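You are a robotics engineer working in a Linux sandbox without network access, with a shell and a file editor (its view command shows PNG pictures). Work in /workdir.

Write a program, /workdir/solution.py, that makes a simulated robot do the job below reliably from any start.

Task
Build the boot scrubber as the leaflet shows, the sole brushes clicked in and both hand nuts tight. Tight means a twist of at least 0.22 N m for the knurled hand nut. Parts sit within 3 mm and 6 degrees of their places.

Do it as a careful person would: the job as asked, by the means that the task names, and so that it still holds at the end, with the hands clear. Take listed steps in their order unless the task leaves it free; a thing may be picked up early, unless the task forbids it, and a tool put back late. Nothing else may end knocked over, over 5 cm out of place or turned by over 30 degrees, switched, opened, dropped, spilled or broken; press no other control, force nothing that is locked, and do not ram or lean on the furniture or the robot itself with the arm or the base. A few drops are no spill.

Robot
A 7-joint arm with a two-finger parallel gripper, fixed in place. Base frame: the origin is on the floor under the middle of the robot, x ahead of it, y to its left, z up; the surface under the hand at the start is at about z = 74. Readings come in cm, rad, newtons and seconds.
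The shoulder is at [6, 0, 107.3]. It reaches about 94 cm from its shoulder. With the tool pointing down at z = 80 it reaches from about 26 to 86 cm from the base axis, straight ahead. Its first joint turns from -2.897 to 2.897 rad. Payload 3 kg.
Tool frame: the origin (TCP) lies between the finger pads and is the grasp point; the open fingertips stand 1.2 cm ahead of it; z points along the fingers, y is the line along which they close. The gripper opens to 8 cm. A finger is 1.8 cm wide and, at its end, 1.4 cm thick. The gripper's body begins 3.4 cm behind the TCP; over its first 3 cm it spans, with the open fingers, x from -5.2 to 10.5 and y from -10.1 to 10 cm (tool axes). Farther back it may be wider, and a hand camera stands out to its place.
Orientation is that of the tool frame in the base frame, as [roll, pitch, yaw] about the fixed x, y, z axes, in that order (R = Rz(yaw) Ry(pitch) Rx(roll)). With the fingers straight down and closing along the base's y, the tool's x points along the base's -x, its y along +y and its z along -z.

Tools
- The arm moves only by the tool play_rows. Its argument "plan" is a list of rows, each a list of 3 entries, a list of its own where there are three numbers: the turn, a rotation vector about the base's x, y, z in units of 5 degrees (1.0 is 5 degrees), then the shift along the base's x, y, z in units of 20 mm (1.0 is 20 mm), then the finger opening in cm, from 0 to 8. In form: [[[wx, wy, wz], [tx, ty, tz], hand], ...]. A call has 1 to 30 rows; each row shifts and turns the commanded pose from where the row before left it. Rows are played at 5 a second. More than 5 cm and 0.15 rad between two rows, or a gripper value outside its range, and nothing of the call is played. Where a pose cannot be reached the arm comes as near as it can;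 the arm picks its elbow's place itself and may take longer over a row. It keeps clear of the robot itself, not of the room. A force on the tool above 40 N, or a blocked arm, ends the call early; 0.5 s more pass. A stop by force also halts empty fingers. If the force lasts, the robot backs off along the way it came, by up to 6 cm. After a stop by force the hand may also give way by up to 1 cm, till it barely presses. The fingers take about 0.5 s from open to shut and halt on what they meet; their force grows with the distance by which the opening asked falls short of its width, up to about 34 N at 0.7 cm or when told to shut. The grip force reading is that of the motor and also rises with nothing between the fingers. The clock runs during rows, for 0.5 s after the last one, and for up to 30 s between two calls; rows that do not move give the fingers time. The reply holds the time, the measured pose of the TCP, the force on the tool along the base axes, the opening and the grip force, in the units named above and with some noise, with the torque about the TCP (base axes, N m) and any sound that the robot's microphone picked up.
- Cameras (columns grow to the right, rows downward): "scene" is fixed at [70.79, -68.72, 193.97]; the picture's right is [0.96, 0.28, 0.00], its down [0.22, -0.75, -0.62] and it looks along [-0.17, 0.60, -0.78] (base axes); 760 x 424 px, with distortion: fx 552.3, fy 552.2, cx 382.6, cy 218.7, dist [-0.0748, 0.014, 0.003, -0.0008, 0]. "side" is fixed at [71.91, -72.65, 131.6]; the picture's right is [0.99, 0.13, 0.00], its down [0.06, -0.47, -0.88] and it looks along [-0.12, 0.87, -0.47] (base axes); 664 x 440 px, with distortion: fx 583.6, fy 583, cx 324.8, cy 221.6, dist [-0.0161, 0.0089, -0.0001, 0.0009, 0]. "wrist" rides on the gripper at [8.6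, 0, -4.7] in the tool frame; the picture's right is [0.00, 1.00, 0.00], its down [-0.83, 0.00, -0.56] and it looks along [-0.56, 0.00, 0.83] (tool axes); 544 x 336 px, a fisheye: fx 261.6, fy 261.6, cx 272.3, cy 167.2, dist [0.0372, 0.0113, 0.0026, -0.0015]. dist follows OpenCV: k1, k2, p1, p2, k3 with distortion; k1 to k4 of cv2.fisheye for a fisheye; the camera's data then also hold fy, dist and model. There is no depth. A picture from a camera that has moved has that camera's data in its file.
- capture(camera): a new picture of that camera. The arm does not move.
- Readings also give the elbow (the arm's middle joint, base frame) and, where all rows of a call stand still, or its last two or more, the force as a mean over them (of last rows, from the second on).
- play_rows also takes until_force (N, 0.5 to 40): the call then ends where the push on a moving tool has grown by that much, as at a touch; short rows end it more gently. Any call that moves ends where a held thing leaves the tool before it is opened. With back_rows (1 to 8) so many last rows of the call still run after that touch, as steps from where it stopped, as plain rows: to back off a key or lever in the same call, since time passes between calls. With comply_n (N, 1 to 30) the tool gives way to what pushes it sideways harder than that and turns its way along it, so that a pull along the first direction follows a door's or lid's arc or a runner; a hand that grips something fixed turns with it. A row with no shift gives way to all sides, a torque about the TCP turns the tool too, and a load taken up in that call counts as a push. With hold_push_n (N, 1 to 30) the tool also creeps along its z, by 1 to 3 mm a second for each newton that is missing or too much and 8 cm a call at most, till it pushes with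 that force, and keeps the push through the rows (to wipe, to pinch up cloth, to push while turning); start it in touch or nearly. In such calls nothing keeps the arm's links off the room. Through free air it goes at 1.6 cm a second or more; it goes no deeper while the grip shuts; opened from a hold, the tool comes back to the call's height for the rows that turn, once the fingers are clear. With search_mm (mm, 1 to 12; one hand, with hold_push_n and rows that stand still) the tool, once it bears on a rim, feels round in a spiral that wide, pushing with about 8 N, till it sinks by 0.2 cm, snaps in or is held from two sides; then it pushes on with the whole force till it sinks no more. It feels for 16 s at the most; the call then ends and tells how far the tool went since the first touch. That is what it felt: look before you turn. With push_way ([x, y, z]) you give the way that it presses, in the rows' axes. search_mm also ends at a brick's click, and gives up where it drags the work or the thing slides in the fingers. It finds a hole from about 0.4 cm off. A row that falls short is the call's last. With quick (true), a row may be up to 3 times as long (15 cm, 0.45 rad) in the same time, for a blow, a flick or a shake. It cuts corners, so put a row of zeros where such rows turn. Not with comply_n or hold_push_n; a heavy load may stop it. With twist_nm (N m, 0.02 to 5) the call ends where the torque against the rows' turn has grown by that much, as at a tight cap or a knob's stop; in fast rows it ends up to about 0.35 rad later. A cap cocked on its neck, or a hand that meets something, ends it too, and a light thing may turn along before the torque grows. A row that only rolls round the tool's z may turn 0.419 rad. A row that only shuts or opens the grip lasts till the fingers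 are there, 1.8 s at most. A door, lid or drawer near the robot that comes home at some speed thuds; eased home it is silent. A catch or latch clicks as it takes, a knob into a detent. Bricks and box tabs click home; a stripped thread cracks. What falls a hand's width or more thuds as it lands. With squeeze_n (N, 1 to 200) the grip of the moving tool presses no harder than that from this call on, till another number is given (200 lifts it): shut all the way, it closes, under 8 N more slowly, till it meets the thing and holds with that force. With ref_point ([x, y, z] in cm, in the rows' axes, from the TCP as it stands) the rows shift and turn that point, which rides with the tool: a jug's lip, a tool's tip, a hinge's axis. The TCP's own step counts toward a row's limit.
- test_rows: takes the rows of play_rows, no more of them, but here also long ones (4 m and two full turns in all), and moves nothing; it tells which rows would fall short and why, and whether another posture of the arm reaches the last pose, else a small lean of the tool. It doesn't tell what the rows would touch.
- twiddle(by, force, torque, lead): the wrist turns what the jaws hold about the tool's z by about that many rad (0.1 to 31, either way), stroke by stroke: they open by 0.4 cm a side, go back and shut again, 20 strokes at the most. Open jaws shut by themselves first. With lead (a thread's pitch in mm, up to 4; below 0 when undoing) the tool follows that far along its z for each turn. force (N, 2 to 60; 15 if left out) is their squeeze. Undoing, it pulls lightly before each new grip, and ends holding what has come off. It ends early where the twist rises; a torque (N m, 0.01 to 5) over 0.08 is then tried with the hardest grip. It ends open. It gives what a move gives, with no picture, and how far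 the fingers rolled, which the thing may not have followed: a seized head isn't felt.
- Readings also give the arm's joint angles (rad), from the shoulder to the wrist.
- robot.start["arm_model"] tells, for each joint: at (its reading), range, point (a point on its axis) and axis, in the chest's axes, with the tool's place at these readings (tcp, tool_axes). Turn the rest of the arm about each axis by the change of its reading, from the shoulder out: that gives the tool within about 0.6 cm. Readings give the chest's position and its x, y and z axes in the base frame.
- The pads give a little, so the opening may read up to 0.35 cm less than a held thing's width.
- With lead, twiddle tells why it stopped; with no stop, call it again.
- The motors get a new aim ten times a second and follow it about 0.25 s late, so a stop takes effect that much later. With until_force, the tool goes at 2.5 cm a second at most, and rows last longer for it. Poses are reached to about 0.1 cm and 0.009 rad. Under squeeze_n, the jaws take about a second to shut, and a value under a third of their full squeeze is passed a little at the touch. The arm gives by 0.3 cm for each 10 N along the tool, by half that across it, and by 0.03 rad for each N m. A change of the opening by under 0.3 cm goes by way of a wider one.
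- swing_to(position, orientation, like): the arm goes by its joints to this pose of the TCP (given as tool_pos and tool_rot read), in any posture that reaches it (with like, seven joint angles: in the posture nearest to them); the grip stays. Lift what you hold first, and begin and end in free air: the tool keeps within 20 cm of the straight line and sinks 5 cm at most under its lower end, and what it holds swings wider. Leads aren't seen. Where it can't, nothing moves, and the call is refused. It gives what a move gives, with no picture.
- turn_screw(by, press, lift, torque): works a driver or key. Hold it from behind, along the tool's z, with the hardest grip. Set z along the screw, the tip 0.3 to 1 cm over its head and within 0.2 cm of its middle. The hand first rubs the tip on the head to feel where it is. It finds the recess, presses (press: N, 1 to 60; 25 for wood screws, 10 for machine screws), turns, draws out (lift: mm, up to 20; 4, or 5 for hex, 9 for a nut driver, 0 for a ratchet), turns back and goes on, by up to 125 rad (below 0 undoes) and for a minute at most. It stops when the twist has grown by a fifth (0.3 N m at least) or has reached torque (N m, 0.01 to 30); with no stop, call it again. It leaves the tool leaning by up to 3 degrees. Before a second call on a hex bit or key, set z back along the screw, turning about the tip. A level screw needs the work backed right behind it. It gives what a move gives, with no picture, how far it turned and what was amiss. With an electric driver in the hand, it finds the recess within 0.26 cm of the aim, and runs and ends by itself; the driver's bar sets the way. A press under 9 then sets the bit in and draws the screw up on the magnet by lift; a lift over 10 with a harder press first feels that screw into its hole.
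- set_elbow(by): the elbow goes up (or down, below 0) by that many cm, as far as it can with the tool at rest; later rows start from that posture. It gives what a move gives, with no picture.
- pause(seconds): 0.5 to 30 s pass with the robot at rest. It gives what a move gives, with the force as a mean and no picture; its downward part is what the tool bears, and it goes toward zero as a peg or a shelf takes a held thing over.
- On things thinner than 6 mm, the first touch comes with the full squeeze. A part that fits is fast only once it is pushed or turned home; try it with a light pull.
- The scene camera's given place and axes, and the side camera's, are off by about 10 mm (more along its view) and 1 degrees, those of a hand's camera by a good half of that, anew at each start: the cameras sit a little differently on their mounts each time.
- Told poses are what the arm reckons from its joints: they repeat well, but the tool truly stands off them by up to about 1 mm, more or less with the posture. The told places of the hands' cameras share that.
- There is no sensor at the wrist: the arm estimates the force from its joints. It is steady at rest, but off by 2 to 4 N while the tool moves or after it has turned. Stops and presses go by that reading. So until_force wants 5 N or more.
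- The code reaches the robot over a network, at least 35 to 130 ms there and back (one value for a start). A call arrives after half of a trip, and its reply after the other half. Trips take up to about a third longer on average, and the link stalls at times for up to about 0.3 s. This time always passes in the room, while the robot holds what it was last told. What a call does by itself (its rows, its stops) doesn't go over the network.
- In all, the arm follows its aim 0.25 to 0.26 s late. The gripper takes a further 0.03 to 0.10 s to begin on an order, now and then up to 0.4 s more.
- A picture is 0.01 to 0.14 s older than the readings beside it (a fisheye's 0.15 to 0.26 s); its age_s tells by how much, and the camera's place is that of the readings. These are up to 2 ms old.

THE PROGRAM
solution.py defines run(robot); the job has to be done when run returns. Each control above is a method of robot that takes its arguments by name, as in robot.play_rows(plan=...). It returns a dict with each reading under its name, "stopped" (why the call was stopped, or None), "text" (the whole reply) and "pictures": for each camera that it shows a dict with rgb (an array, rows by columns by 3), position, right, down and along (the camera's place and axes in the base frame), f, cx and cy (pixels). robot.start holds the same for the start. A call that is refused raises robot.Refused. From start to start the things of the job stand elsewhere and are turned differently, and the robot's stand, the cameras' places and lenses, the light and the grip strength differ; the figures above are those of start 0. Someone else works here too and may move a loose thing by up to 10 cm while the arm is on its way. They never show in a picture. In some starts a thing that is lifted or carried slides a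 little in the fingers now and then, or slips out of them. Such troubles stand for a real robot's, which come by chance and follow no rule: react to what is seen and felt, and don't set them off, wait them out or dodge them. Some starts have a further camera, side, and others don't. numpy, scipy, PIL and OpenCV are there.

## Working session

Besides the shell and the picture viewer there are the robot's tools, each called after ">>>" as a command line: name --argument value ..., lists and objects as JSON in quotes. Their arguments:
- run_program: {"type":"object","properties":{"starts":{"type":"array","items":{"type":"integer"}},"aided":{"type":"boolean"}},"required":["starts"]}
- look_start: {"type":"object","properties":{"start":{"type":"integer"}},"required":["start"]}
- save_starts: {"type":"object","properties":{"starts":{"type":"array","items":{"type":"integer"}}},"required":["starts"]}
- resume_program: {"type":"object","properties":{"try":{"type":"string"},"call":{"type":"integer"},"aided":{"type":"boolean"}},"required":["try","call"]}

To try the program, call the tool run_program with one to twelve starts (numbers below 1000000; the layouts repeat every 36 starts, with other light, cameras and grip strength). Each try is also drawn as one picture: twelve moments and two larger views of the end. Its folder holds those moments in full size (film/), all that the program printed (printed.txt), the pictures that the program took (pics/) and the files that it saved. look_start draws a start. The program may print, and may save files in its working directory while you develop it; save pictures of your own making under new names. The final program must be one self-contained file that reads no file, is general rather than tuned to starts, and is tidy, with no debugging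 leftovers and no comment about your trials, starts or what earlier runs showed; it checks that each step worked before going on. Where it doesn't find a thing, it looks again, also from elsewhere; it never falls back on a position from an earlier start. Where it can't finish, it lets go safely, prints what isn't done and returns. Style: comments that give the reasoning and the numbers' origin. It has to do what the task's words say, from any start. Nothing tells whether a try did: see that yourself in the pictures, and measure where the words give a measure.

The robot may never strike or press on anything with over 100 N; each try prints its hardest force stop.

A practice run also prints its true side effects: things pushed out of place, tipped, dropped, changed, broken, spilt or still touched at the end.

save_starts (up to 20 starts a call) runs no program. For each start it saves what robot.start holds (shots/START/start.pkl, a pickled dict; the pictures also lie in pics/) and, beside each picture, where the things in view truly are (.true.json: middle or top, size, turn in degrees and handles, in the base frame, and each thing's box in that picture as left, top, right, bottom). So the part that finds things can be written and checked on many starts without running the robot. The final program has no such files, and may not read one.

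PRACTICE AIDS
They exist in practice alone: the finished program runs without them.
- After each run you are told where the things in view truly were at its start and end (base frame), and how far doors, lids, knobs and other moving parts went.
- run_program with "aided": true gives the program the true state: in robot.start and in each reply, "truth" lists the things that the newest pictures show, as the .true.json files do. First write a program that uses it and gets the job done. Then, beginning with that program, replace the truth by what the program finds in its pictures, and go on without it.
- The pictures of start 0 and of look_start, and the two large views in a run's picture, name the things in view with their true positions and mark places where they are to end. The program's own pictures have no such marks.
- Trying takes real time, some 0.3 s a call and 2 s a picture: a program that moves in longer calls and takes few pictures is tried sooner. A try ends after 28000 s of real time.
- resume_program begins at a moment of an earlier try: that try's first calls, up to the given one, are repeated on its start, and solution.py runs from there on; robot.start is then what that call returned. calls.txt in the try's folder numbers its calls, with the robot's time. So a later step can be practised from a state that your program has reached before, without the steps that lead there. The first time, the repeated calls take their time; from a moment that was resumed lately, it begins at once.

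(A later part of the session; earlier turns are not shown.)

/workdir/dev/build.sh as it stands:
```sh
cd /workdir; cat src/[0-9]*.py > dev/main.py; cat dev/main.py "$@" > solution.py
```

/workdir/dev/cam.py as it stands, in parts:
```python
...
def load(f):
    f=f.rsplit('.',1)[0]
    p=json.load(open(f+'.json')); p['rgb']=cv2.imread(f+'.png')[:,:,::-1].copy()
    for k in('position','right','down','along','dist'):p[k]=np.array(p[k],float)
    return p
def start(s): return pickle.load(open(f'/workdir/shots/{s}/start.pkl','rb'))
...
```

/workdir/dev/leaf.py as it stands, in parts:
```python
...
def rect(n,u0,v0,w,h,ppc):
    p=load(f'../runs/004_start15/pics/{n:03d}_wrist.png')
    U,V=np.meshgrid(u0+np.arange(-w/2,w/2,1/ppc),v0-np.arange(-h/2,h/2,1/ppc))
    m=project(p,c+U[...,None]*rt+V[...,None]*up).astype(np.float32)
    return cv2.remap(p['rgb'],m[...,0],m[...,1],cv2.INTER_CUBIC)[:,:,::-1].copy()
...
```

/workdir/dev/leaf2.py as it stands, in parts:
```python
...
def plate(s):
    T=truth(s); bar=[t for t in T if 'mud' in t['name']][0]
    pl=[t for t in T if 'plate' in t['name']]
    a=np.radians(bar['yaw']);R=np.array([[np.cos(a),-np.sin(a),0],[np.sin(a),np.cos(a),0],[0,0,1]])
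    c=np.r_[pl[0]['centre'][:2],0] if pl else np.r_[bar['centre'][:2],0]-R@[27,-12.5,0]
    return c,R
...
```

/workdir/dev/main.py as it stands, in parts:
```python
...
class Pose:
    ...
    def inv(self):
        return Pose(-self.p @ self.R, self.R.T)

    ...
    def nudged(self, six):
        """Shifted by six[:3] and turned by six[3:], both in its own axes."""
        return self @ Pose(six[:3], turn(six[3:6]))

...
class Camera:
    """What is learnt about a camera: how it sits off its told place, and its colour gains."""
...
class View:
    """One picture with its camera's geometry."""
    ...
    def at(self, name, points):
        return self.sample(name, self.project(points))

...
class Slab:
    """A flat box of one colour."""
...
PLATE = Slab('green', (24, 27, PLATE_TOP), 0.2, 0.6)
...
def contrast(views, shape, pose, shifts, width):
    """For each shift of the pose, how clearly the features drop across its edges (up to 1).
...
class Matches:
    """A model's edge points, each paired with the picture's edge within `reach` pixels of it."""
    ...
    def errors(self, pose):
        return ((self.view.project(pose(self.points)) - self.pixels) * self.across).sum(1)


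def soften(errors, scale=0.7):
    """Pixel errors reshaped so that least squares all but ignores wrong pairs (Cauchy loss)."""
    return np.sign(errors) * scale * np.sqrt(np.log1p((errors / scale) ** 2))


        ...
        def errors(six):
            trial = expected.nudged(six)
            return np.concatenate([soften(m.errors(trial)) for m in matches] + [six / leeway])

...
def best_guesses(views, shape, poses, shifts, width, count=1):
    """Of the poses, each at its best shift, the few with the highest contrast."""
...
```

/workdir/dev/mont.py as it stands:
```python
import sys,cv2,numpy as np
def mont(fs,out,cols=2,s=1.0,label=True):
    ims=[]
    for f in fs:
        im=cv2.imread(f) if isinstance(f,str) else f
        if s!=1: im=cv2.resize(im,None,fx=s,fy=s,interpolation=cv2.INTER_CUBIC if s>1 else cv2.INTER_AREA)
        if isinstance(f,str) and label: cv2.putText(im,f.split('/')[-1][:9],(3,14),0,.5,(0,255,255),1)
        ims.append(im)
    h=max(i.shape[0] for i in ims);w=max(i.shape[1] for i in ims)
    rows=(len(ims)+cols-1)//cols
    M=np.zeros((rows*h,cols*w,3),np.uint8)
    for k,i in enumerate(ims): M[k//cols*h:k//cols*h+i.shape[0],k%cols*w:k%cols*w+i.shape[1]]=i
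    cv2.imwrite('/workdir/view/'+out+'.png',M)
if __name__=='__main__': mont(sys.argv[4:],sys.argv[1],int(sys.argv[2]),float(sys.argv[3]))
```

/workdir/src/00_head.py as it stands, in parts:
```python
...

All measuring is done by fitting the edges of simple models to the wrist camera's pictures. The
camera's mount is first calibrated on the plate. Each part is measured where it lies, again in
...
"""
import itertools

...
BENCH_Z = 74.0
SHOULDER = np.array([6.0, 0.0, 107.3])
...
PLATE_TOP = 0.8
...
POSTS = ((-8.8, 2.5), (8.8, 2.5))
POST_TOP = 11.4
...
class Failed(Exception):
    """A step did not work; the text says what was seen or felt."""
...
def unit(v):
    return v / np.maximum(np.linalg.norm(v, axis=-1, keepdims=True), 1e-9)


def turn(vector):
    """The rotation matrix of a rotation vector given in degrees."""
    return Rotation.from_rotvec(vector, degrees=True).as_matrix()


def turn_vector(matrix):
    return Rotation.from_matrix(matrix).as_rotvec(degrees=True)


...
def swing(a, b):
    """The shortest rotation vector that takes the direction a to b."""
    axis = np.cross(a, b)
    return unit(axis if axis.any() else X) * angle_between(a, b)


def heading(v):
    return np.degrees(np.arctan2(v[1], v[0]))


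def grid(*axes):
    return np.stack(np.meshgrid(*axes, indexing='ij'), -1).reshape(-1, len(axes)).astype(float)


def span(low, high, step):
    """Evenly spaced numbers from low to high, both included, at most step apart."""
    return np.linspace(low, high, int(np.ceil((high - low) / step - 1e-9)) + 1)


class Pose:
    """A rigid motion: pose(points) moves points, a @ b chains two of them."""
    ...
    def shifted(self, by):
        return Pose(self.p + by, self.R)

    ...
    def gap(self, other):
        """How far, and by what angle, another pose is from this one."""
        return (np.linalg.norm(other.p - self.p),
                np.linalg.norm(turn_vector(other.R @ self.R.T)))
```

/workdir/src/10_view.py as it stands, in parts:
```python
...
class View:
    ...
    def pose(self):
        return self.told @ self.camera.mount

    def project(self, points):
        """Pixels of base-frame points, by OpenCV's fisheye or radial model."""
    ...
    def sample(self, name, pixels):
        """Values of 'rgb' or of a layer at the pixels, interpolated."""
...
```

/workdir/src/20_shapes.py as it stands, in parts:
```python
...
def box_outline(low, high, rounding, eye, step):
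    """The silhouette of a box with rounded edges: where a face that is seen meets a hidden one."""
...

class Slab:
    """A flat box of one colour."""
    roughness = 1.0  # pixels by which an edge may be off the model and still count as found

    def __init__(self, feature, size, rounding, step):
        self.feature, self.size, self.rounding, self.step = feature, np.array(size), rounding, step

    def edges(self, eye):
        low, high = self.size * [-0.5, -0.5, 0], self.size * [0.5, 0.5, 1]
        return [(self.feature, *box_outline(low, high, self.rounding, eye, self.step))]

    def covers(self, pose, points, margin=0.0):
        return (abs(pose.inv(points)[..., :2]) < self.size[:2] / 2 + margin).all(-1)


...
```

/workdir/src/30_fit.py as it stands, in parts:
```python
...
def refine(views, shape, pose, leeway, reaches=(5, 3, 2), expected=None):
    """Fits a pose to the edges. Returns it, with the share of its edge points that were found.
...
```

```bash
cd /workdir; cat > src/50_arm.py <<'EOF'
# ---------------------------------------------------------------------------------------------
# The arm
# ---------------------------------------------------------------------------------------------

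DOWN = np.diag([-1.0, 1.0, -1.0])   # the tool's axes with the fingers straight down
EYE = np.array([8.6, 0.0, -4.7])    # the wrist camera in the tool frame, and the way it looks
SIGHT = unit(np.array([-0.56, 0.0, 0.83]))
YAW_RANGE = (-112, 202)             # the last joint's range, less 7 degrees, as hand_angles counts


def hand_angles(tool):
    """The hand's yaw against the arm's direction, within the last joint's range, and its lean."""
    lean = swing(-Z, tool.axis)
    yaw = heading(-(turn(-lean) @ tool.R)[:, 0]) - heading(tool.p - SHOULDER)
    return (yaw + 135) % 360 - 135, lean


def reach_margin(tool):
    """By how much the wrist is inside its shell round the shoulder; lengths from the arm model.

    The last joint sits 20.7 behind the TCP and 8.8 off the wrist, which the elbow's range keeps
    between 20.5 and 71.9 from the shoulder. This only sorts out poses; test_rows has the last word.
    """
    joint = tool.p - 20.7 * tool.axis - SHOULDER
    along = joint @ tool.axis
    distance = np.hypot(along, np.linalg.norm(joint - along * tool.axis) - 8.8)
    yaw = hand_angles(tool)[0]
    return min(distance - 20.5, 71.9 - distance, yaw - YAW_RANGE[0], YAW_RANGE[1] - yaw)


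def path(poses, step=4.0, angle=7.5):
    """Small steps through the poses, the first left out, never turning past the last joint's stop."""
    steps = []
    for a, b in zip(poses, poses[1:]):
        (yaw_a, lean_a), (yaw_b, lean_b) = hand_angles(a), hand_angles(b)
        yaw_a, yaw_b = yaw_a + heading(a.p - SHOULDER), yaw_b + heading(b.p - SHOULDER)
        count = max(a.gap(b)[0] / step, np.linalg.norm([yaw_b - yaw_a, *(lean_b - lean_a)]) / angle)
        for t in span(0, 1, 1 / max(count, 1))[1:]:
            R = turn(lean_a + t * (lean_b - lean_a)) @ turn(Z * (yaw_a + t * (yaw_b - yaw_a))) @ DOWN
            steps.append(Pose(a.p + t * (b.p - a.p), R))
    return steps


def looking_at(target, distance, yaw, pitch):
    """The tool pose with the target in the middle of the picture. Pitch 34 looks straight down."""
    R = turn(Z * yaw) @ turn(Y * pitch) @ DOWN
    return Pose(target - R @ (EYE + distance * SIGHT), R)


class Arm:
    """The robot's controls, in terms of poses, and its latest readings."""

    def __init__(self, robot):
        self.robot, self.camera = robot, Camera()
        self.sounds = []
        self.read(robot.pause(seconds=0.5))
        self.hand = min(self.opening, 8.0)  # the opening asked for

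    def read(self, reply):
        self.tool = Pose(reply['tool_pos'], Rotation.from_euler('xyz', reply['tool_rot']).as_matrix())
        self.opening, self.joints = reply['opening'], reply['joint angles']
        self.force, self.torque = np.array(reply['contact_force']), np.array(reply['wrist_torque'])
        self.sounds += re.findall('[a-z]+', str(reply.get('heard') or ''))
        return reply['stopped']

    def rows(self, poses):
        return [[(turn_vector(b.R @ a.R.T) / 5).tolist(), ((b.p - a.p) / 2).tolist(), self.hand]
                for a, b in zip([self.tool] + poses, poses)]

    def play(self, poses, rest=0, **options):
        """Goes through the poses, a row each, and rests so many rows. Returns why it was stopped."""
        rows = self.rows(poses) + [[[0, 0, 0], [0, 0, 0], self.hand]] * rest
        for first in range(0, len(rows), 30):
            stopped = self.read(self.robot.play_rows(plan=rows[first:first + 30], **options))
            if stopped:
                return stopped
        return None

    def move(self, poses, step=4.0, rest=1):
        """Goes through free air; any stop is a surprise."""
        stopped = self.play(path([self.tool] + poses, step), rest)
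        if stopped or self.tool.gap(poses[-1])[0] > 1.5:
            raise Failed(f'the arm stopped on its way ({stopped})')

    def feel(self, goal, force, step=0.5):
        """Goes slowly to the goal, or till the push has grown by the force. Returns why it stopped."""
        return self.play(path([self.tool, goal], step, 4.0), until_force=force)

    def settle(self, goal):
        """Goes to a near goal and takes out the millimetre that the joints' friction leaves."""
        for _ in range(3):
            distance, angle = self.tool.gap(goal)
            if distance > 0.04 or angle > 0.4:
                self.move([goal], step=1.5)

    def fingers(self, opening, **options):
        self.hand = float(min(opening, 8.0))
        self.play([], rest=2, **options)

    def can_follow(self, poses):
        rows = self.rows(path([self.tool] + poses, 25.0, 60.0))
        return 'fall short' not in self.robot.test_rows(plan=rows)['text']

    def look(self):
        picture = self.robot.capture(camera='wrist')['pictures']['wrist']
        return View(picture, self.camera, self.tool, self.opening)


EOF
sed -i 's/^import itertools$/import itertools\nimport re/' src/00_head.py
cat > dev/t2.py <<'EOF'
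from main import *
import cam,time,leaf2
ROUGH=Slab('green',PLATE.size,0,2.5)
def grey_world(rgb):
    rgb=rgb.reshape(-1,3)+1.0
    return np.median(rgb.mean(1,keepdims=True)/rgb,0)
for s in range(40):
    d=cam.start(s); c,R=leaf2.plate(s); t=time.time(); out=[]
    for n in('scene','side'):
        if n not in d['pictures']: continue
        v=View(d['pictures'][n],Camera()); v.camera.gains=grey_world(v.rgb)
        spots=grid(span(10,90,1.5),span(-60,60,1.5),[74.6])
        g=v.at('green',spots[:,None]+grid(span(-10,10,4),span(-10,10,4),[.8])).mean(1)
        spots=spots[np.argsort(-g)[:300]]
        P=best_guesses([v],ROUGH,[Pose(R=turn(Z*a)) for a in range(-180,0,5)],spots,1.2)[0]
        sc=contrast([v],ROUGH,P,np.zeros((1,3)),1.2)[0]
        out.append((n,(P.p-c)[:2].round(1).tolist(),round(heading(P.R[:,0])-heading(R[:,0])),round(sc,2),v.camera.gains.round(2).tolist()))
    print(s,[o[:4] for o in out],np.round(out[0][4],2),round(time.time()-t,1))
EOF
sh dev/build.sh; cd dev; python3 t2.py | sed 's/np.float64//g'
```

```text
0 [('scene', [-1.1, 0.7], 0, (0.95)), ('side', [-1.1, 0.7], 0, (0.96))] [0.99 1.   1.01] 0.3
1 [('scene', [0.6, -0.9], 0, (0.97)), ('side', [0.6, 0.6], 5, (0.95))] [0.97 1.   1.03] 0.2
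2 [('scene', [-0.6, -0.5], 0, (0.94)), ('side', [0.9, 1.0], 0, (0.96))] [0.98 1.01 1.01] 0.3
3 [('scene', [1.5, -1.5], 0, (0.93)), ('side', [0.1, -1.5], 0, (0.9))] [0.96 1.   1.04] 0.2
4 [('scene', [-1.5, 0.1], 0, (0.94)), ('side', [-0.0, 1.6], 0, (0.95))] [0.95 0.99 1.06] 0.2
5 [('scene', [1.4, -0.1], 0, (0.96)), ('side', [2.9, -1.6], 5, (0.94))] [1.   1.01 0.99] 0.2
6 [('scene', [5.7, -0.9], 0, (0.92)), ('side', [-1.7, 0.6], 5, (0.94))] [0.96 0.99 1.05] 0.3
7 [('scene', [1.5, 2.6], 0, (0.94)), ('side', [0.0, 1.1], 0, (0.99))] [0.96 1.   1.04] 0.3
8 [('scene', [0.6, -0.9], 0, (0.93)), ('side', [-0.9, 3.6], 0, (0.98))] [0.99 1.   1.01] 0.3
9 [('scene', [1.9, -0.4], 0, (0.96)), ('side', [-1.1, 1.1], 0, (0.91))] [0.95 1.01 1.05] 0.3
10 [('scene', [0.9, -1.4], 0, (0.94)), ('side', [-2.1, 0.1], 0, (0.96))] [0.96 1.01 1.03] 0.3
11 [('scene', [-1.4, 2.0], 0, (0.96)), ('side', [3.0, 2.0], 5, (0.97))] [0.99 1.01 1.01] 0.3
12 [('scene', [-1.4, -1.0], 0, (0.97)), ('side', [1.5, 0.5], 0, (0.96))] [0.93 1.   1.07] 0.3
13 [('scene', [0.3, 1.0], 0, (0.87)), ('side', [0.3, -3.5], 0, (0.85))] [0.89 1.02 1.11] 0.3
14 [('scene', [2.9, 1.4], 0, (0.95)), ('side', [1.4, -1.6], 0, (0.94))] [0.98 1.01 1.  ] 0.3
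15 [('scene', [3.9, 0.0], 0, (0.97)), ('side', [-0.5, -1.5], 0, (0.89))] [0.95 1.   1.06] 0.2
16 [('scene', [-0.1, 2.0], 0, (0.95)), ('side', [1.4, -1.0], 0, (0.97))] [0.96 0.99 1.04] 0.2
17 [('scene', [-2.4, 4.9], 0, (0.96)), ('side', [-2.4, 0.4], 0, (0.86))] [0.98 1.01 1.01] 0.2
18 [('scene', [1.5, -1.9], 0, (0.93)), ('side', [1.5, -0.4], 0, (0.93))] [1.   0.99 1.01] 0.3
19 [('scene', [-0.6, 2.5], 0, (0.95)), ('side', [-0.6, 1.0], 0, (0.94))] [0.95 1.   1.05] 0.2
20 [('scene', [1.5, -1.5], 0, (0.94)), ('side', [0.0, -1.5], 0, (0.93))] [0.98 0.99 1.03] 0.2
21 [('scene', [4.8, 0.7], 0, (0.94)), ('side', [-1.1, 0.7], 0, (0.96))] [0.99 1.01 1.  ] 0.2
22 [('scene', [-0.0, -1.4], 0, (0.93)), ('side', [-1.5, 0.1], 0, (0.94))] [0.94 1.01 1.06] 0.2
23 [('scene', [0.9, -0.5], -5, (0.93)), ('side', [0.9, 1.0], 0, (0.96))] [1.02 0.99 0.99] 0.2
24 [('scene', [0.3, -0.4], 5, (0.94)), ('side', [0.3, -1.9], -5, (0.88))] [1.07 0.98 0.95] 0.3
25 [('scene', [-2.6, 2.6], 0, (0.95)), ('side', [-1.1, 1.1], 0, (0.94))] [0.95 1.   1.05] 0.2
26 [('scene', [0.9, 2.1], 0, (0.96)), ('side', [-2.1, -0.9], 0, (0.95))] [0.94 1.   1.07] 0.2
27 [('scene', [0.1, 1.0], 0, (0.96)), ('side', [0.1, 1.0], 0, (0.94))] [0.97 1.   1.03] 0.2
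28 [('scene', [1.7, -1.6], 0, (0.89)), ('side', [-2.7, -0.1], 0, (0.92))] [0.98 1.01 1.01] 0.2
29 [('scene', [-0.9, -0.9], 0, (0.94)), ('side', [0.6, 0.6], 0, (0.94))] [0.96 1.   1.04] 0.3
30 [('scene', [0.3, 1.5], 0, (0.93)), ('side', [-1.1, 0.0], 0, (0.92))] [0.92 0.99 1.1 ] 0.3
31 [('scene', [-2.0, 0.0], 5, (0.95)), ('side', [-0.5, -3.0], 0, (0.84))] [0.97 1.   1.02] 0.3
32 [('scene', [0.6, -2.0], 0, (0.95)), ('side', [0.6, -2.0], 0, (0.95))] [0.96 1.   1.05] 0.2
33 [('scene', [-1.1, -4.5], 0, (0.92)), ('side', [1.8, -1.5], -5, (0.93))] [0.94 1.   1.06] 0.3
34 [('scene', [2.9, -2.6], 0, (0.71)), ('side', [-0.0, 0.4], 0, (0.97))] [0.94 1.   1.06] 0.3
35 [('scene', [3.2, -1.6], 0, (0.91)), ('side', [-1.2, -1.6], -5, (0.94))] [0.94 1.   1.06] 0.3
36 [('scene', [0.3, 0.7], 0, (0.95)), ('side', [0.3, 0.7], 0, (0.98))] [0.97 1.   1.04] 0.3
37 [('scene', [0.6, 2.1], 0, (0.97)), ('side', [0.6, -0.9], 0, (0.97))] [1.03 1.   0.97] 0.3
38 [('scene', [-2.1, -0.5], 0, (0.98)), ('side', [-0.6, -2.0], 0, (0.93))] [1.   1.01 1.  ] 0.4
39 [('scene', [1.5, 1.5], 0, (0.94)), ('side', [-1.4, -1.5], 0, (0.88))] [0.98 1.01 1.01] 0.3
```

```bash
cd /workdir/dev; cat > t3.py <<'EOF'
from main import *
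import cam
c=Camera(); c.mount=Pose().nudged(np.array([-0.27,0.1,0.72,-0.06,0.63,-0.26]))
def V(n): return View(cam.load(f'../runs/004_start15/pics/{n:03d}_wrist.png'),c)
plate=Pose([50.5,9.1,74.6],turn(-90*Z))
def fitsize(vs,S,P,lee):
    base=S.size.copy(); x=np.zeros(8)
    for reach in(15,8,4,2,2):
        Q=P.nudged(x[:6]); S.size=base+[*x[6:],0]; cur=S.size.copy(); ms=[Matches(v,S,Q,reach) for v in vs]
        def err(x):
            Q=P.nudged(x[:6]); sc=(base+[*x[6:],0])/cur
            return np.concatenate([soften(m.errors(lambda p:Q(p*sc)),reach/4) for m in ms]+[x[:6]/lee])
        x=least_squares(err,x).x
    Q=plate.inv@P.nudged(x[:6]); print(S.size.round(2),Q.p.round(2),turn_vector(Q.R).round(1),Q([0,-S.size[1]/2,0]).round(2),[len(m.points) for m in ms],err(x).std())
L=Slab('bright',(42.,30,.2),0,1.5); vs=[V(n) for n in(2,4,7,16,22,25,27,37)]
P=best_guesses(vs[:2],L,[plate@Pose([0,33.5,12.4],turn(Z*a)@turn(60*X)) for a in range(-8,9,2)],grid(span(-12,12,1),span(-5,5,1),[0])@plate.R.T,1)[0]
fitsize(vs,L,P,np.ones(6)*5)
fitsize([V(n) for n in(2,31,33,37,45,49,54)],Slab('board',(76.,29,.6),.1,1.),plate,np.array([2,2,.1,.1,.1,5]))
EOF
python3 t3.py
```

```text
[41.94 29.07  0.2 ] [-9.92 29.99 12.35] [60.3  2.3  3.9] [-9.4  22.81 -0.28] [49, 78, 13, 10, 7, 32, 33, 47] 0.36256975355730187
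[77.81 29.84  0.6 ] [ 0.01 -0.03 -0.62] [-0.1  0.1  0.1] [  0.04 -14.95  -0.61] [155, 151, 70, 61, 71, 43, 32] 0.44589455949247014
```

```bash
cd /workdir; python3 - <<'EOF'
s=open('src/20_shapes.py').read()
s=s[:s.index("class Slab:")]+'''def box_skin(low, high, step):
    """Points all over a box's surface."""
    points = grid(*(span(a, b, step) for a, b in zip(low, high)))
    return points[(np.isclose(points, low) | np.isclose(points, high)).any(1)]


class Slab:
    """A flat box of one colour."""
    roughness = 1.0  # pixels by which an edge may be off the model and still count as found

    def __init__(self, feature, size, rounding, step):
        self.feature, self.size, self.rounding, self.step = feature, np.array(size), rounding, step
        self.low, self.high = self.size * [-0.5, -0.5, 0], self.size * [0.5, 0.5, 1]

    def edges(self, eye):
        return [(self.feature, *box_outline(self.low, self.high, self.rounding, eye, self.step))]

    def covers(self, pose, points, margin=0.0):
        return (abs(pose.inv(points)[..., :2]) < self.size[:2] / 2 + margin).all(-1)


PLATE = Slab('green', (24, 27, PLATE_TOP), 0.2, 0.6)
BOARD = Slab('board', (78, 30, 0.6), 0.15, 1.5)
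LEAFLET = Slab('bright', (42, 29.7, 0.2), 0.0, 2.5)  # an A3 card that leans back by 30 degrees


'''
open('src/20_shapes.py','w').write(s)
EOF
cat > src/40_find.py <<'EOF'
# ---------------------------------------------------------------------------------------------
# Finding things
# ---------------------------------------------------------------------------------------------

def balance(camera, colours, true_colour):
    """Sets the camera's gains so that the middle one of these colours comes out as the true one."""
    gains = np.median(true_colour / unit(colours.reshape(-1, 3) + 1), axis=0)
    camera.gains = gains / gains.mean()


def spot_plate(view):
    """The plate to within a few cm from one picture, its front toward the robot, or None."""
    spots = grid(span(10, 90, 1.5), span(-60, 60, 1.5), [BENCH_Z + BOARD.size[2]])
    patch = grid(span(-10, 10, 4), span(-10, 10, 4), [PLATE_TOP])
    pixels = view.project(spots[:, None] + patch)
    green = (view.sample('green', pixels) * view.sample('clear', pixels)).mean(1)
    poses = [Pose(R=turn(Z * yaw)) for yaw in range(0, 180, 5)]
    plate = best_guesses([view], PLATE, poses, spots[np.argsort(-green)[:300]], 1.2)[0]
    if plate.R[:, 1] @ (plate.p - SHOULDER) < 0:
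        plate = plate @ Pose(R=turn(180 * Z))
    return plate if contrast([view], PLATE, plate, np.zeros((1, 3)), 1.2)[0] > 0.5 else None


def spot_leaflet(views, plate):
    """The leaflet stands somewhere behind the plate, facing it."""
    poses = [plate @ Pose([0, 0, 12.3], turn(Z * yaw) @ turn(60 * X)) for yaw in range(-15, 16, 3)]
    shifts = grid(span(-24, 24, 1.5), span(23, 47, 1.5), [0]) @ plate.R.T
    guess = best_guesses(views, LEAFLET, poses, shifts, 1.0)[0]
    return refine(views, LEAFLET, guess, np.array([2, 0.5, 1, 0.5, 2, 1]), (10, 5, 3))


EOF
cat > src/60_bench.py <<'EOF'
# ---------------------------------------------------------------------------------------------
# What is known of the bench, and where the hand has room
# ---------------------------------------------------------------------------------------------

HAND_BOXES = [
    ((-3.2, -10.1, -10.3), (3.2, 10.1, -3.4)),  # palm
    ((-5.2, -1.6, -10.3), (10.5, 1.6, -3.4)),   # camera and its stalk
    ((-6.5, -6.5, -26.0), (6.5, 6.5, -10.3)),   # last link
]


def box_distances(points, boxes):
    """The distance of the nearest point from each box; below zero where one is inside."""
    boxes = np.array(boxes, np.float32)
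    out = np.maximum(boxes[:, 0] - points[:, None], points[:, None] - boxes[:, 1])
    distances = np.linalg.norm(np.maximum(out, 0), axis=2) + np.minimum(out.max(2), 0)
    return distances.min(0, initial=99)


class Bench:
    def __init__(self, plate):
        self.plate, self.board = plate, plate.shifted(-BOARD.size[2] * Z)
        self.leaflet = None
        self.parts = []

    def obstacles(self):
        own = [box_skin((x - 0.6, y - 0.6, 0), (x + 0.6, y + 0.6, POST_TOP), 1.2) for x, y in POSTS]
        points = [self.plate(np.concatenate(own))]
        if self.leaflet:
            points.append(self.leaflet(box_skin(LEAFLET.low - 0.5, LEAFLET.high + 0.5, 2)))
        return np.concatenate(points)


EOF
cat > dev/tail_log.py <<'EOF'


# ---- dev logging
import pickle as _pk, traceback as _tb, time as _time
class _Log:
    def __init__(s, r):
        s.r = r; s.start = r.start; s.Refused = r.Refused; s.log = [('start', {}, s.slim(r.start))]
    def slim(s, d):
        d = dict(d); d['pictures'] = {k: {a: b for a, b in p.items() if a != 'rgb'} for k, p in d.get('pictures', {}).items()}
        return d
    def __getattr__(s, n):
        def f(**k):
            d = getattr(s.r, n)(**k); s.log.append((n, k, s.slim(d))); return d
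        return f
_run = run
def run(robot):
    r = _Log(robot); t = _time.time(); c = _time.process_time()
    try: _run(r)
    except Exception: print(_tb.format_exc())
    _pk.dump(r.log, open('log.pkl', 'wb')); print('real', round(_time.time() - t), 'cpu', round(_time.process_time() - c))
EOF
cat > dev/tail_survey.py <<'EOF'
def run(robot):
    arm=Arm(robot)
    v=View(robot.start['pictures']['scene'],Camera()); balance(v.camera,v.rgb,1.0); plate=spot_plate(v)
    arm.move([Pose([*arm.tool.p[:2],max(104,arm.tool.p[2])],arm.tool.R)])
    y0=heading(plate.R[:,1])
    for x,y,d,yaw,pitch in [(0,9,40,0,14),(0,0,32,-80,10),(33,-4,28,-40,22),(30,19,29,-30,15),(4,18,28,0,15),(4,-12,26,0,25),(-33,16,28,20,22),(-33,-6,28,50,22),(0,0,32,80,10),(0,0,32,150,22)]:
        c=[looking_at(plate([x,y,0]),d,y0+yaw,pitch+dp) for dp in(0,-8,8,-16,16,-24,24)]
        m=[round(reach_margin(p),1) for p in c]
        ok=[p for p in c if reach_margin(p)>1]
        if not ok or not arm.can_follow([ok[0]]): print('skip',x,y,m); continue
        if ok[0] is not c[0]: print(x,y,m)
        arm.move([ok[0]],rest=2); arm.look()
EOF
sh dev/build.sh dev/tail_survey.py dev/tail_log.py
```

```text
(no output)
```

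>>> run_program --starts '[27,9,23,12]'

```text
start 27: the program ran to its end; ended at 31 s after 32 calls; force stops 0; side effects: none; picture: runs/011_start27/film.png
truly, at the start (base frame, cm): spacer sleeve middle [64.4, 2.3, 75.0], turned -95.0 degrees; bristle ring middle [30.0, 54.9, 75.5], turned -71.0 degrees; bristle ring middle [53.6, 32.3, 75.8], turned 90.0 degrees; bristle ring middle [42.0, 57.9, 75.2], turned 52.0 degrees; spacer sleeve middle [42.3, -9.1, 75.6], turned 50.0 degrees; bristle ring middle [64.3, 37.1, 75.2], turned -10.0 degrees; bristle ring middle [47.1, 46.6, 75.8], turned 62.0 degrees; bristle ring middle [31.4, 42.0, 75.8], turned -108.0 degrees; mud bar middle [33.0, -13.0, 76.8], turned -90.0 degrees; sole brush middle [59.6, -18.5, 76.5], turned -86.0 degrees; sole brush middle [51.5, -20.8, 76.5], turned -118.0 degrees; sole brush middle [40.0, -28.2, 75.9], turned 4.0 degrees; sole brush middle [38.9, -18.0, 76.5], turned -90.0 degrees; knurled hand nut middle [61.9, -8.5, 75.6], turned -143.0 degrees; knurled hand nut middle [27.1, -8.7, 75.0], turned -93.0 degrees; boot scrubber plate middle [45.5, 14.0, 80.3], turned -90.0 degrees
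truly, at the end (base frame, cm): spacer sleeve middle [64.4, 2.3, 75.0], turned -95.0 degrees; bristle ring middle [30.0, 54.9, 75.5], turned -71.0 degrees; bristle ring middle [53.6, 32.3, 75.8], turned 90.0 degrees; bristle ring middle [42.0, 57.9, 75.2], turned 52.0 degrees; spacer sleeve middle [42.3, -9.1, 75.6], turned 50.0 degrees; bristle ring middle [64.3, 37.1, 75.2], turned -10.0 degrees; bristle ring middle [47.1, 46.6, 75.8], turned 62.0 degrees; bristle ring middle [31.4, 42.0, 75.8], turned -108.0 degrees; mud bar middle [33.0, -13.0, 76.8], turned -90.0 degrees; sole brush middle [59.6, -18.5, 76.5], turned -86.0 degrees; sole brush middle [51.5, -20.8, 76.5], turned -118.0 degrees; sole brush middle [40.0, -28.2, 75.9], turned 4.0 degrees; sole brush middle [38.9, -18.0, 76.5], turned -90.0 degrees; knurled hand nut middle [61.9, -8.5, 75.6], turned -143.0 degrees; knurled hand nut middle [27.1, -8.7, 75.0], turned -93.0 degrees; boot scrubber plate middle [45.5, 14.0, 80.3], turned -90.0 degrees
-33 16 [np.float64(-1.6), np.float64(4.0), np.float64(-7.0), np.float64(9.5), np.float64(-12.4), np.float64(14.8), np.float64(-17.5)]
real 24 cpu 1

start 9: the program ran to its end; ended at 32 s after 32 calls; force stops 0; side effects: none; picture: runs/011_start9/film.png
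truly, at the start (base frame, cm): spacer sleeve middle [58.4, -6.1, 75.0], turned 83.0 degrees; bristle ring middle [32.1, 55.2, 75.8], turned 20.0 degrees; bristle ring middle [25.3, 49.1, 75.8], turned -59.0 degrees; bristle ring middle [19.4, 35.4, 75.6], turned 78.0 degrees; spacer sleeve middle [70.5, 0.1, 75.6], turned 106.0 degrees; bristle ring middle [33.2, 38.7, 75.8], turned 95.0 degrees; bristle ring middle [43.4, 56.7, 75.8], turned -147.0 degrees; bristle ring middle [27.8, 27.7, 75.6], turned -66.0 degrees; mud bar middle [64.3, -3.5, 76.8], turned -45.0 degrees; sole brush middle [86.5, 15.3, 76.3], turned 160.0 degrees; sole brush middle [95.1, 6.0, 75.9], turned -136.0 degrees; sole brush middle [73.3, 20.1, 76.5], turned -144.0 degrees; sole brush middle [78.8, 5.0, 76.5], turned -56.0 degrees; knurled hand nut middle [62.7, 4.7, 75.6], turned 40.0 degrees; knurled hand nut middle [79.9, -8.4, 75.0], turned 130.0 degrees; polishing cloth middle [26.6, 73.2, 75.8], its own corners [[19.3, 71.4, 74.3], [28.3, 69.3, 74.3], [39.6, 71.0, 74.3], [20.1, 75.2, 76.8]], 36% lying open
truly, at the end (base frame, cm): spacer sleeve middle [58.4, -6.1, 75.0], turned 83.0 degrees; bristle ring middle [32.1, 55.2, 75.8], turned 20.0 degrees; bristle ring middle [25.3, 49.1, 75.8], turned -59.0 degrees; bristle ring middle [19.4, 35.4, 75.6], turned 78.0 degrees; spacer sleeve middle [70.5, 0.1, 75.6], turned 106.0 degrees; bristle ring middle [33.2, 38.7, 75.8], turned 95.0 degrees; bristle ring middle [43.4, 56.7, 75.8], turned -147.0 degrees; bristle ring middle [27.8, 27.7, 75.6], turned -66.0 degrees; mud bar middle [64.3, -3.5, 76.8], turned -45.0 degrees; sole brush middle [86.5, 15.3, 76.3], turned 160.0 degrees; sole brush middle [95.1, 6.0, 75.9], turned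 -136.0 degrees; sole brush middle [73.3, 20.1, 76.5], turned -144.0 degrees; sole brush middle [78.8, 5.0, 76.5], turned -56.0 degrees; knurled hand nut middle [62.7, 4.7, 75.6], turned 40.0 degrees; knurled hand nut middle [79.9, -8.4, 75.0], turned 130.0 degrees; boot scrubber plate middle [54.1, 24.4, 80.3], turned -45.0 degrees
33 -4 [np.float64(0.9), np.float64(6.7), np.float64(-4.9), np.float64(12.6), np.float64(-10.5), np.float64(18.3), np.float64(-15.8)]
30 19 [np.float64(-9.4), np.float64(-3.3), np.float64(-15.4), np.float64(2.5), np.float64(-21.3), np.float64(8.1), np.float64(-27.0)]
real 26 cpu 1

start 23: the program ran to its end; ended at 33 s after 32 calls; force stops 0; side effects: none; picture: runs/011_start23/film.png
truly, at the start (base frame, cm): spacer sleeve middle [72.3, 32.1, 75.6], turned -46.0 degrees; bristle ring middle [32.0, 49.6, 75.8], turned 97.0 degrees; bristle ring middle [39.7, 57.3, 75.8], turned -155.0 degrees; bristle ring middle [15.3, 51.5, 75.8], turned 180.0 degrees; spacer sleeve middle [77.4, 33.7, 75.0], turned 112.0 degrees; bristle ring middle [37.7, 70.6, 75.6], turned -176.0 degrees; bristle ring middle [21.8, 69.1, 75.2], turned -12.0 degrees; bristle ring middle [23.3, 37.7, 75.5], turned -162.0 degrees; mud bar middle [60.8, 7.1, 76.8], turned -45.0 degrees; sole brush middle [81.9, 15.8, 76.5], turned 102.0 degrees; sole brush middle [88.3, 26.7, 75.9], turned -66.0 degrees; sole brush middle [45.2, 15.1, 75.9], turned -44.0 degrees; sole brush middle [77.4, 8.3, 76.5], turned -65.0 degrees; knurled hand nut middle [68.6, 21.8, 75.6], turned -131.0 degrees; knurled hand nut middle [55.2, 16.1, 75.6], turned -13.0 degrees; boot scrubber plate middle [50.6, 35.0, 80.3], turned -45.0 degrees
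truly, at the end (base frame, cm): spacer sleeve middle [72.3, 32.1, 75.6], turned -46.0 degrees; bristle ring middle [32.0, 49.6, 75.8], turned 97.0 degrees; bristle ring middle [39.7, 57.3, 75.8], turned -155.0 degrees; bristle ring middle [15.3, 51.5, 75.8], turned 180.0 degrees; spacer sleeve middle [77.4, 33.7, 75.0], turned 112.0 degrees; bristle ring middle [37.7, 70.6, 75.6], turned -176.0 degrees; bristle ring middle [21.8, 69.1, 75.2], turned -12.0 degrees; bristle ring middle [23.3, 37.7, 75.5], turned -162.0 degrees; mud bar middle [60.8, 7.1, 76.8], turned -45.0 degrees; sole brush middle [81.9, 15.8, 76.5], turned 102.0 degrees; sole brush middle [88.3, 26.7, 75.9], turned -66.0 degrees; sole brush middle [45.2, 15.1, 75.9], turned -44.0 degrees; sole brush middle [77.4, 8.3, 76.5], turned -65.0 degrees; knurled hand nut middle [68.6, 21.8, 75.6], turned -131.0 degrees; knurled hand nut middle [55.2, 16.1, 75.6], turned -13.0 degrees; boot scrubber plate middle [50.6, 35.0, 80.3], turned -45.0 degrees
30 19 [np.float64(-7.7), np.float64(-1.7), np.float64(-13.7), np.float64(4.2), np.float64(-19.6), np.float64(9.7), np.float64(-25.4)]
-33 16 [np.float64(-5.5), np.float64(0.4), np.float64(-11.3), np.float64(6.3), np.float64(-16.9), np.float64(12.0), np.float64(-22.3)]
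real 26 cpu 1

start 12: the program ran to its end; ended at 32 s after 32 calls; force stops 0; side effects: none; picture: runs/011_start12/film.png
truly, at the start (base frame, cm): spacer sleeve middle [65.4, -4.1, 75.0], turned -86.0 degrees; bristle ring middle [45.1, 26.7, 75.8], turned 31.0 degrees; bristle ring middle [56.1, 12.4, 75.8], turned 54.0 degrees; bristle ring middle [29.4, 26.5, 75.6], turned 105.0 degrees; spacer sleeve middle [79.2, -37.4, 75.0], turned -26.0 degrees; bristle ring middle [41.9, 12.2, 75.8], turned -168.0 degrees; bristle ring middle [56.6, 22.0, 75.8], turned -40.0 degrees; bristle ring middle [28.5, 6.9, 75.6], turned 36.0 degrees; mud bar middle [33.0, -38.0, 76.8], turned -90.0 degrees; sole brush middle [58.4, -49.2, 76.5], turned 104.0 degrees; sole brush middle [47.5, -47.5, 76.5], turned -12.0 degrees; sole brush middle [30.1, -47.5, 76.5], turned -176.0 degrees; sole brush middle [38.9, -43.0, 76.5], turned -90.0 degrees; knurled hand nut middle [57.5, -36.1, 75.6], turned -101.0 degrees; knurled hand nut middle [30.9, -26.8, 75.6], turned 107.0 degrees; boot scrubber plate middle [45.5, -11.0, 80.3], turned -90.0 degrees
truly, at the end (base frame, cm): spacer sleeve middle [65.4, -4.1, 75.0], turned -86.0 degrees; bristle ring middle [45.1, 26.7, 75.8], turned 31.0 degrees; bristle ring middle [56.1, 12.4, 75.8], turned 54.0 degrees; bristle ring middle [29.4, 26.5, 75.6], turned 105.0 degrees; spacer sleeve middle [79.2, -37.4, 75.0], turned -26.0 degrees; bristle ring middle [41.9, 12.2, 75.8], turned -168.0 degrees; bristle ring middle [56.6, 22.0, 75.8], turned -40.0 degrees; bristle ring middle [28.5, 6.9, 75.6], turned 36.0 degrees; mud bar middle [33.0, -38.0, 76.8], turned -90.0 degrees; sole brush middle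 [58.4, -49.2, 76.5], turned 104.0 degrees; sole brush middle [47.5, -47.5, 76.5], turned -12.0 degrees; sole brush middle [30.1, -47.5, 76.5], turned -176.0 degrees; sole brush middle [38.9, -43.0, 76.5], turned -90.0 degrees; knurled hand nut middle [57.5, -36.1, 75.6], turned -101.0 degrees; knurled hand nut middle [30.9, -26.8, 75.6], turned 107.0 degrees; boot scrubber plate middle [45.5, -11.0, 80.3], turned -90.0 degrees
real 25 cpu 1
```

```bash
ls /workdir/runs; ls /workdir/runs/011*/ /workdir/runs/011*/pics | tr '\n' ' '
```

```text
002_start1
004_start15
005_start15
006_start15
007_start15
008_start15
009_start15
010_start15
011_start12
011_start23
011_start27
011_start9
/workdir/runs/011_start12/: calls.txt film film.png log.pkl pics printed.txt solution.py  /workdir/runs/011_start12/pics: 000_scene.json 000_scene.png 000_side.json 000_side.png 000_wrist.json 000_wrist.png 005_wrist.json 005_wrist.png 009_wrist.json 009_wrist.png 013_wrist.json 013_wrist.png 016_wrist.json 016_wrist.png 020_wrist.json 020_wrist.png 023_wrist.json 023_wrist.png 027_wrist.json 027_wrist.png 030_wrist.json 030_wrist.png 034_wrist.json 034_wrist.png 037_wrist.json 037_wrist.png  /workdir/runs/011_start23/: calls.txt film film.png log.pkl pics printed.txt solution.py  /workdir/runs/011_start23/pics: 000_scene.json 000_scene.png 000_side.json 000_side.png 000_wrist.json 000_wrist.png 006_wrist.json 006_wrist.png 009_wrist.json 009_wrist.png 013_wrist.json 013_wrist.png 016_wrist.json 016_wrist.png 019_wrist.json 019_wrist.png 023_wrist.json 023_wrist.png 027_wrist.json 027_wrist.png 030_wrist.json 030_wrist.png 034_wrist.json 034_wrist.png 037_wrist.json 037_wrist.png  /workdir/runs/011_start27/: calls.txt film film.png log.pkl pics printed.txt solution.py  /workdir/runs/011_start27/pics: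 000_scene.json 000_scene.png 000_side.json 000_side.png 000_wrist.json 000_wrist.png 005_wrist.json 005_wrist.png 009_wrist.json 009_wrist.png 012_wrist.json 012_wrist.png 016_wrist.json 016_wrist.png 019_wrist.json 019_wrist.png 023_wrist.json 023_wrist.png 026_wrist.json 026_wrist.png 030_wrist.json 030_wrist.png 033_wrist.json 033_wrist.png 037_wrist.json 037_wrist.png  /workdir/runs/011_start9/: calls.txt film film.png log.pkl pics printed.txt solution.py  /workdir/runs/011_start9/pics: 000_scene.json 000_scene.png 000_side.json 000_side.png 000_wrist.json 000_wrist.png 006_wrist.json 006_wrist.png 009_wrist.json 009_wrist.png 013_wrist.json 013_wrist.png 016_wrist.json 016_wrist.png 019_wrist.json 019_wrist.png 023_wrist.json 023_wrist.png 026_wrist.json 026_wrist.png 030_wrist.json 030_wrist.png 033_wrist.json 033_wrist.png 037_wrist.json 037_wrist.png 
```

```bash
cd /workdir/dev; python3 mont.py a 3 1 $(ls ../runs/011_start27/pics/*wrist.png | sed -n '2,9p') $(ls ../runs/011_start9/pics/*wrist.png | sed -n '4,5p') $(ls ../runs/011_start23/pics/*wrist.png | sed -n '4p') $(ls ../runs/011_start12/pics/*wrist.png | sed -n '5p')
```

```text
(no output)
```

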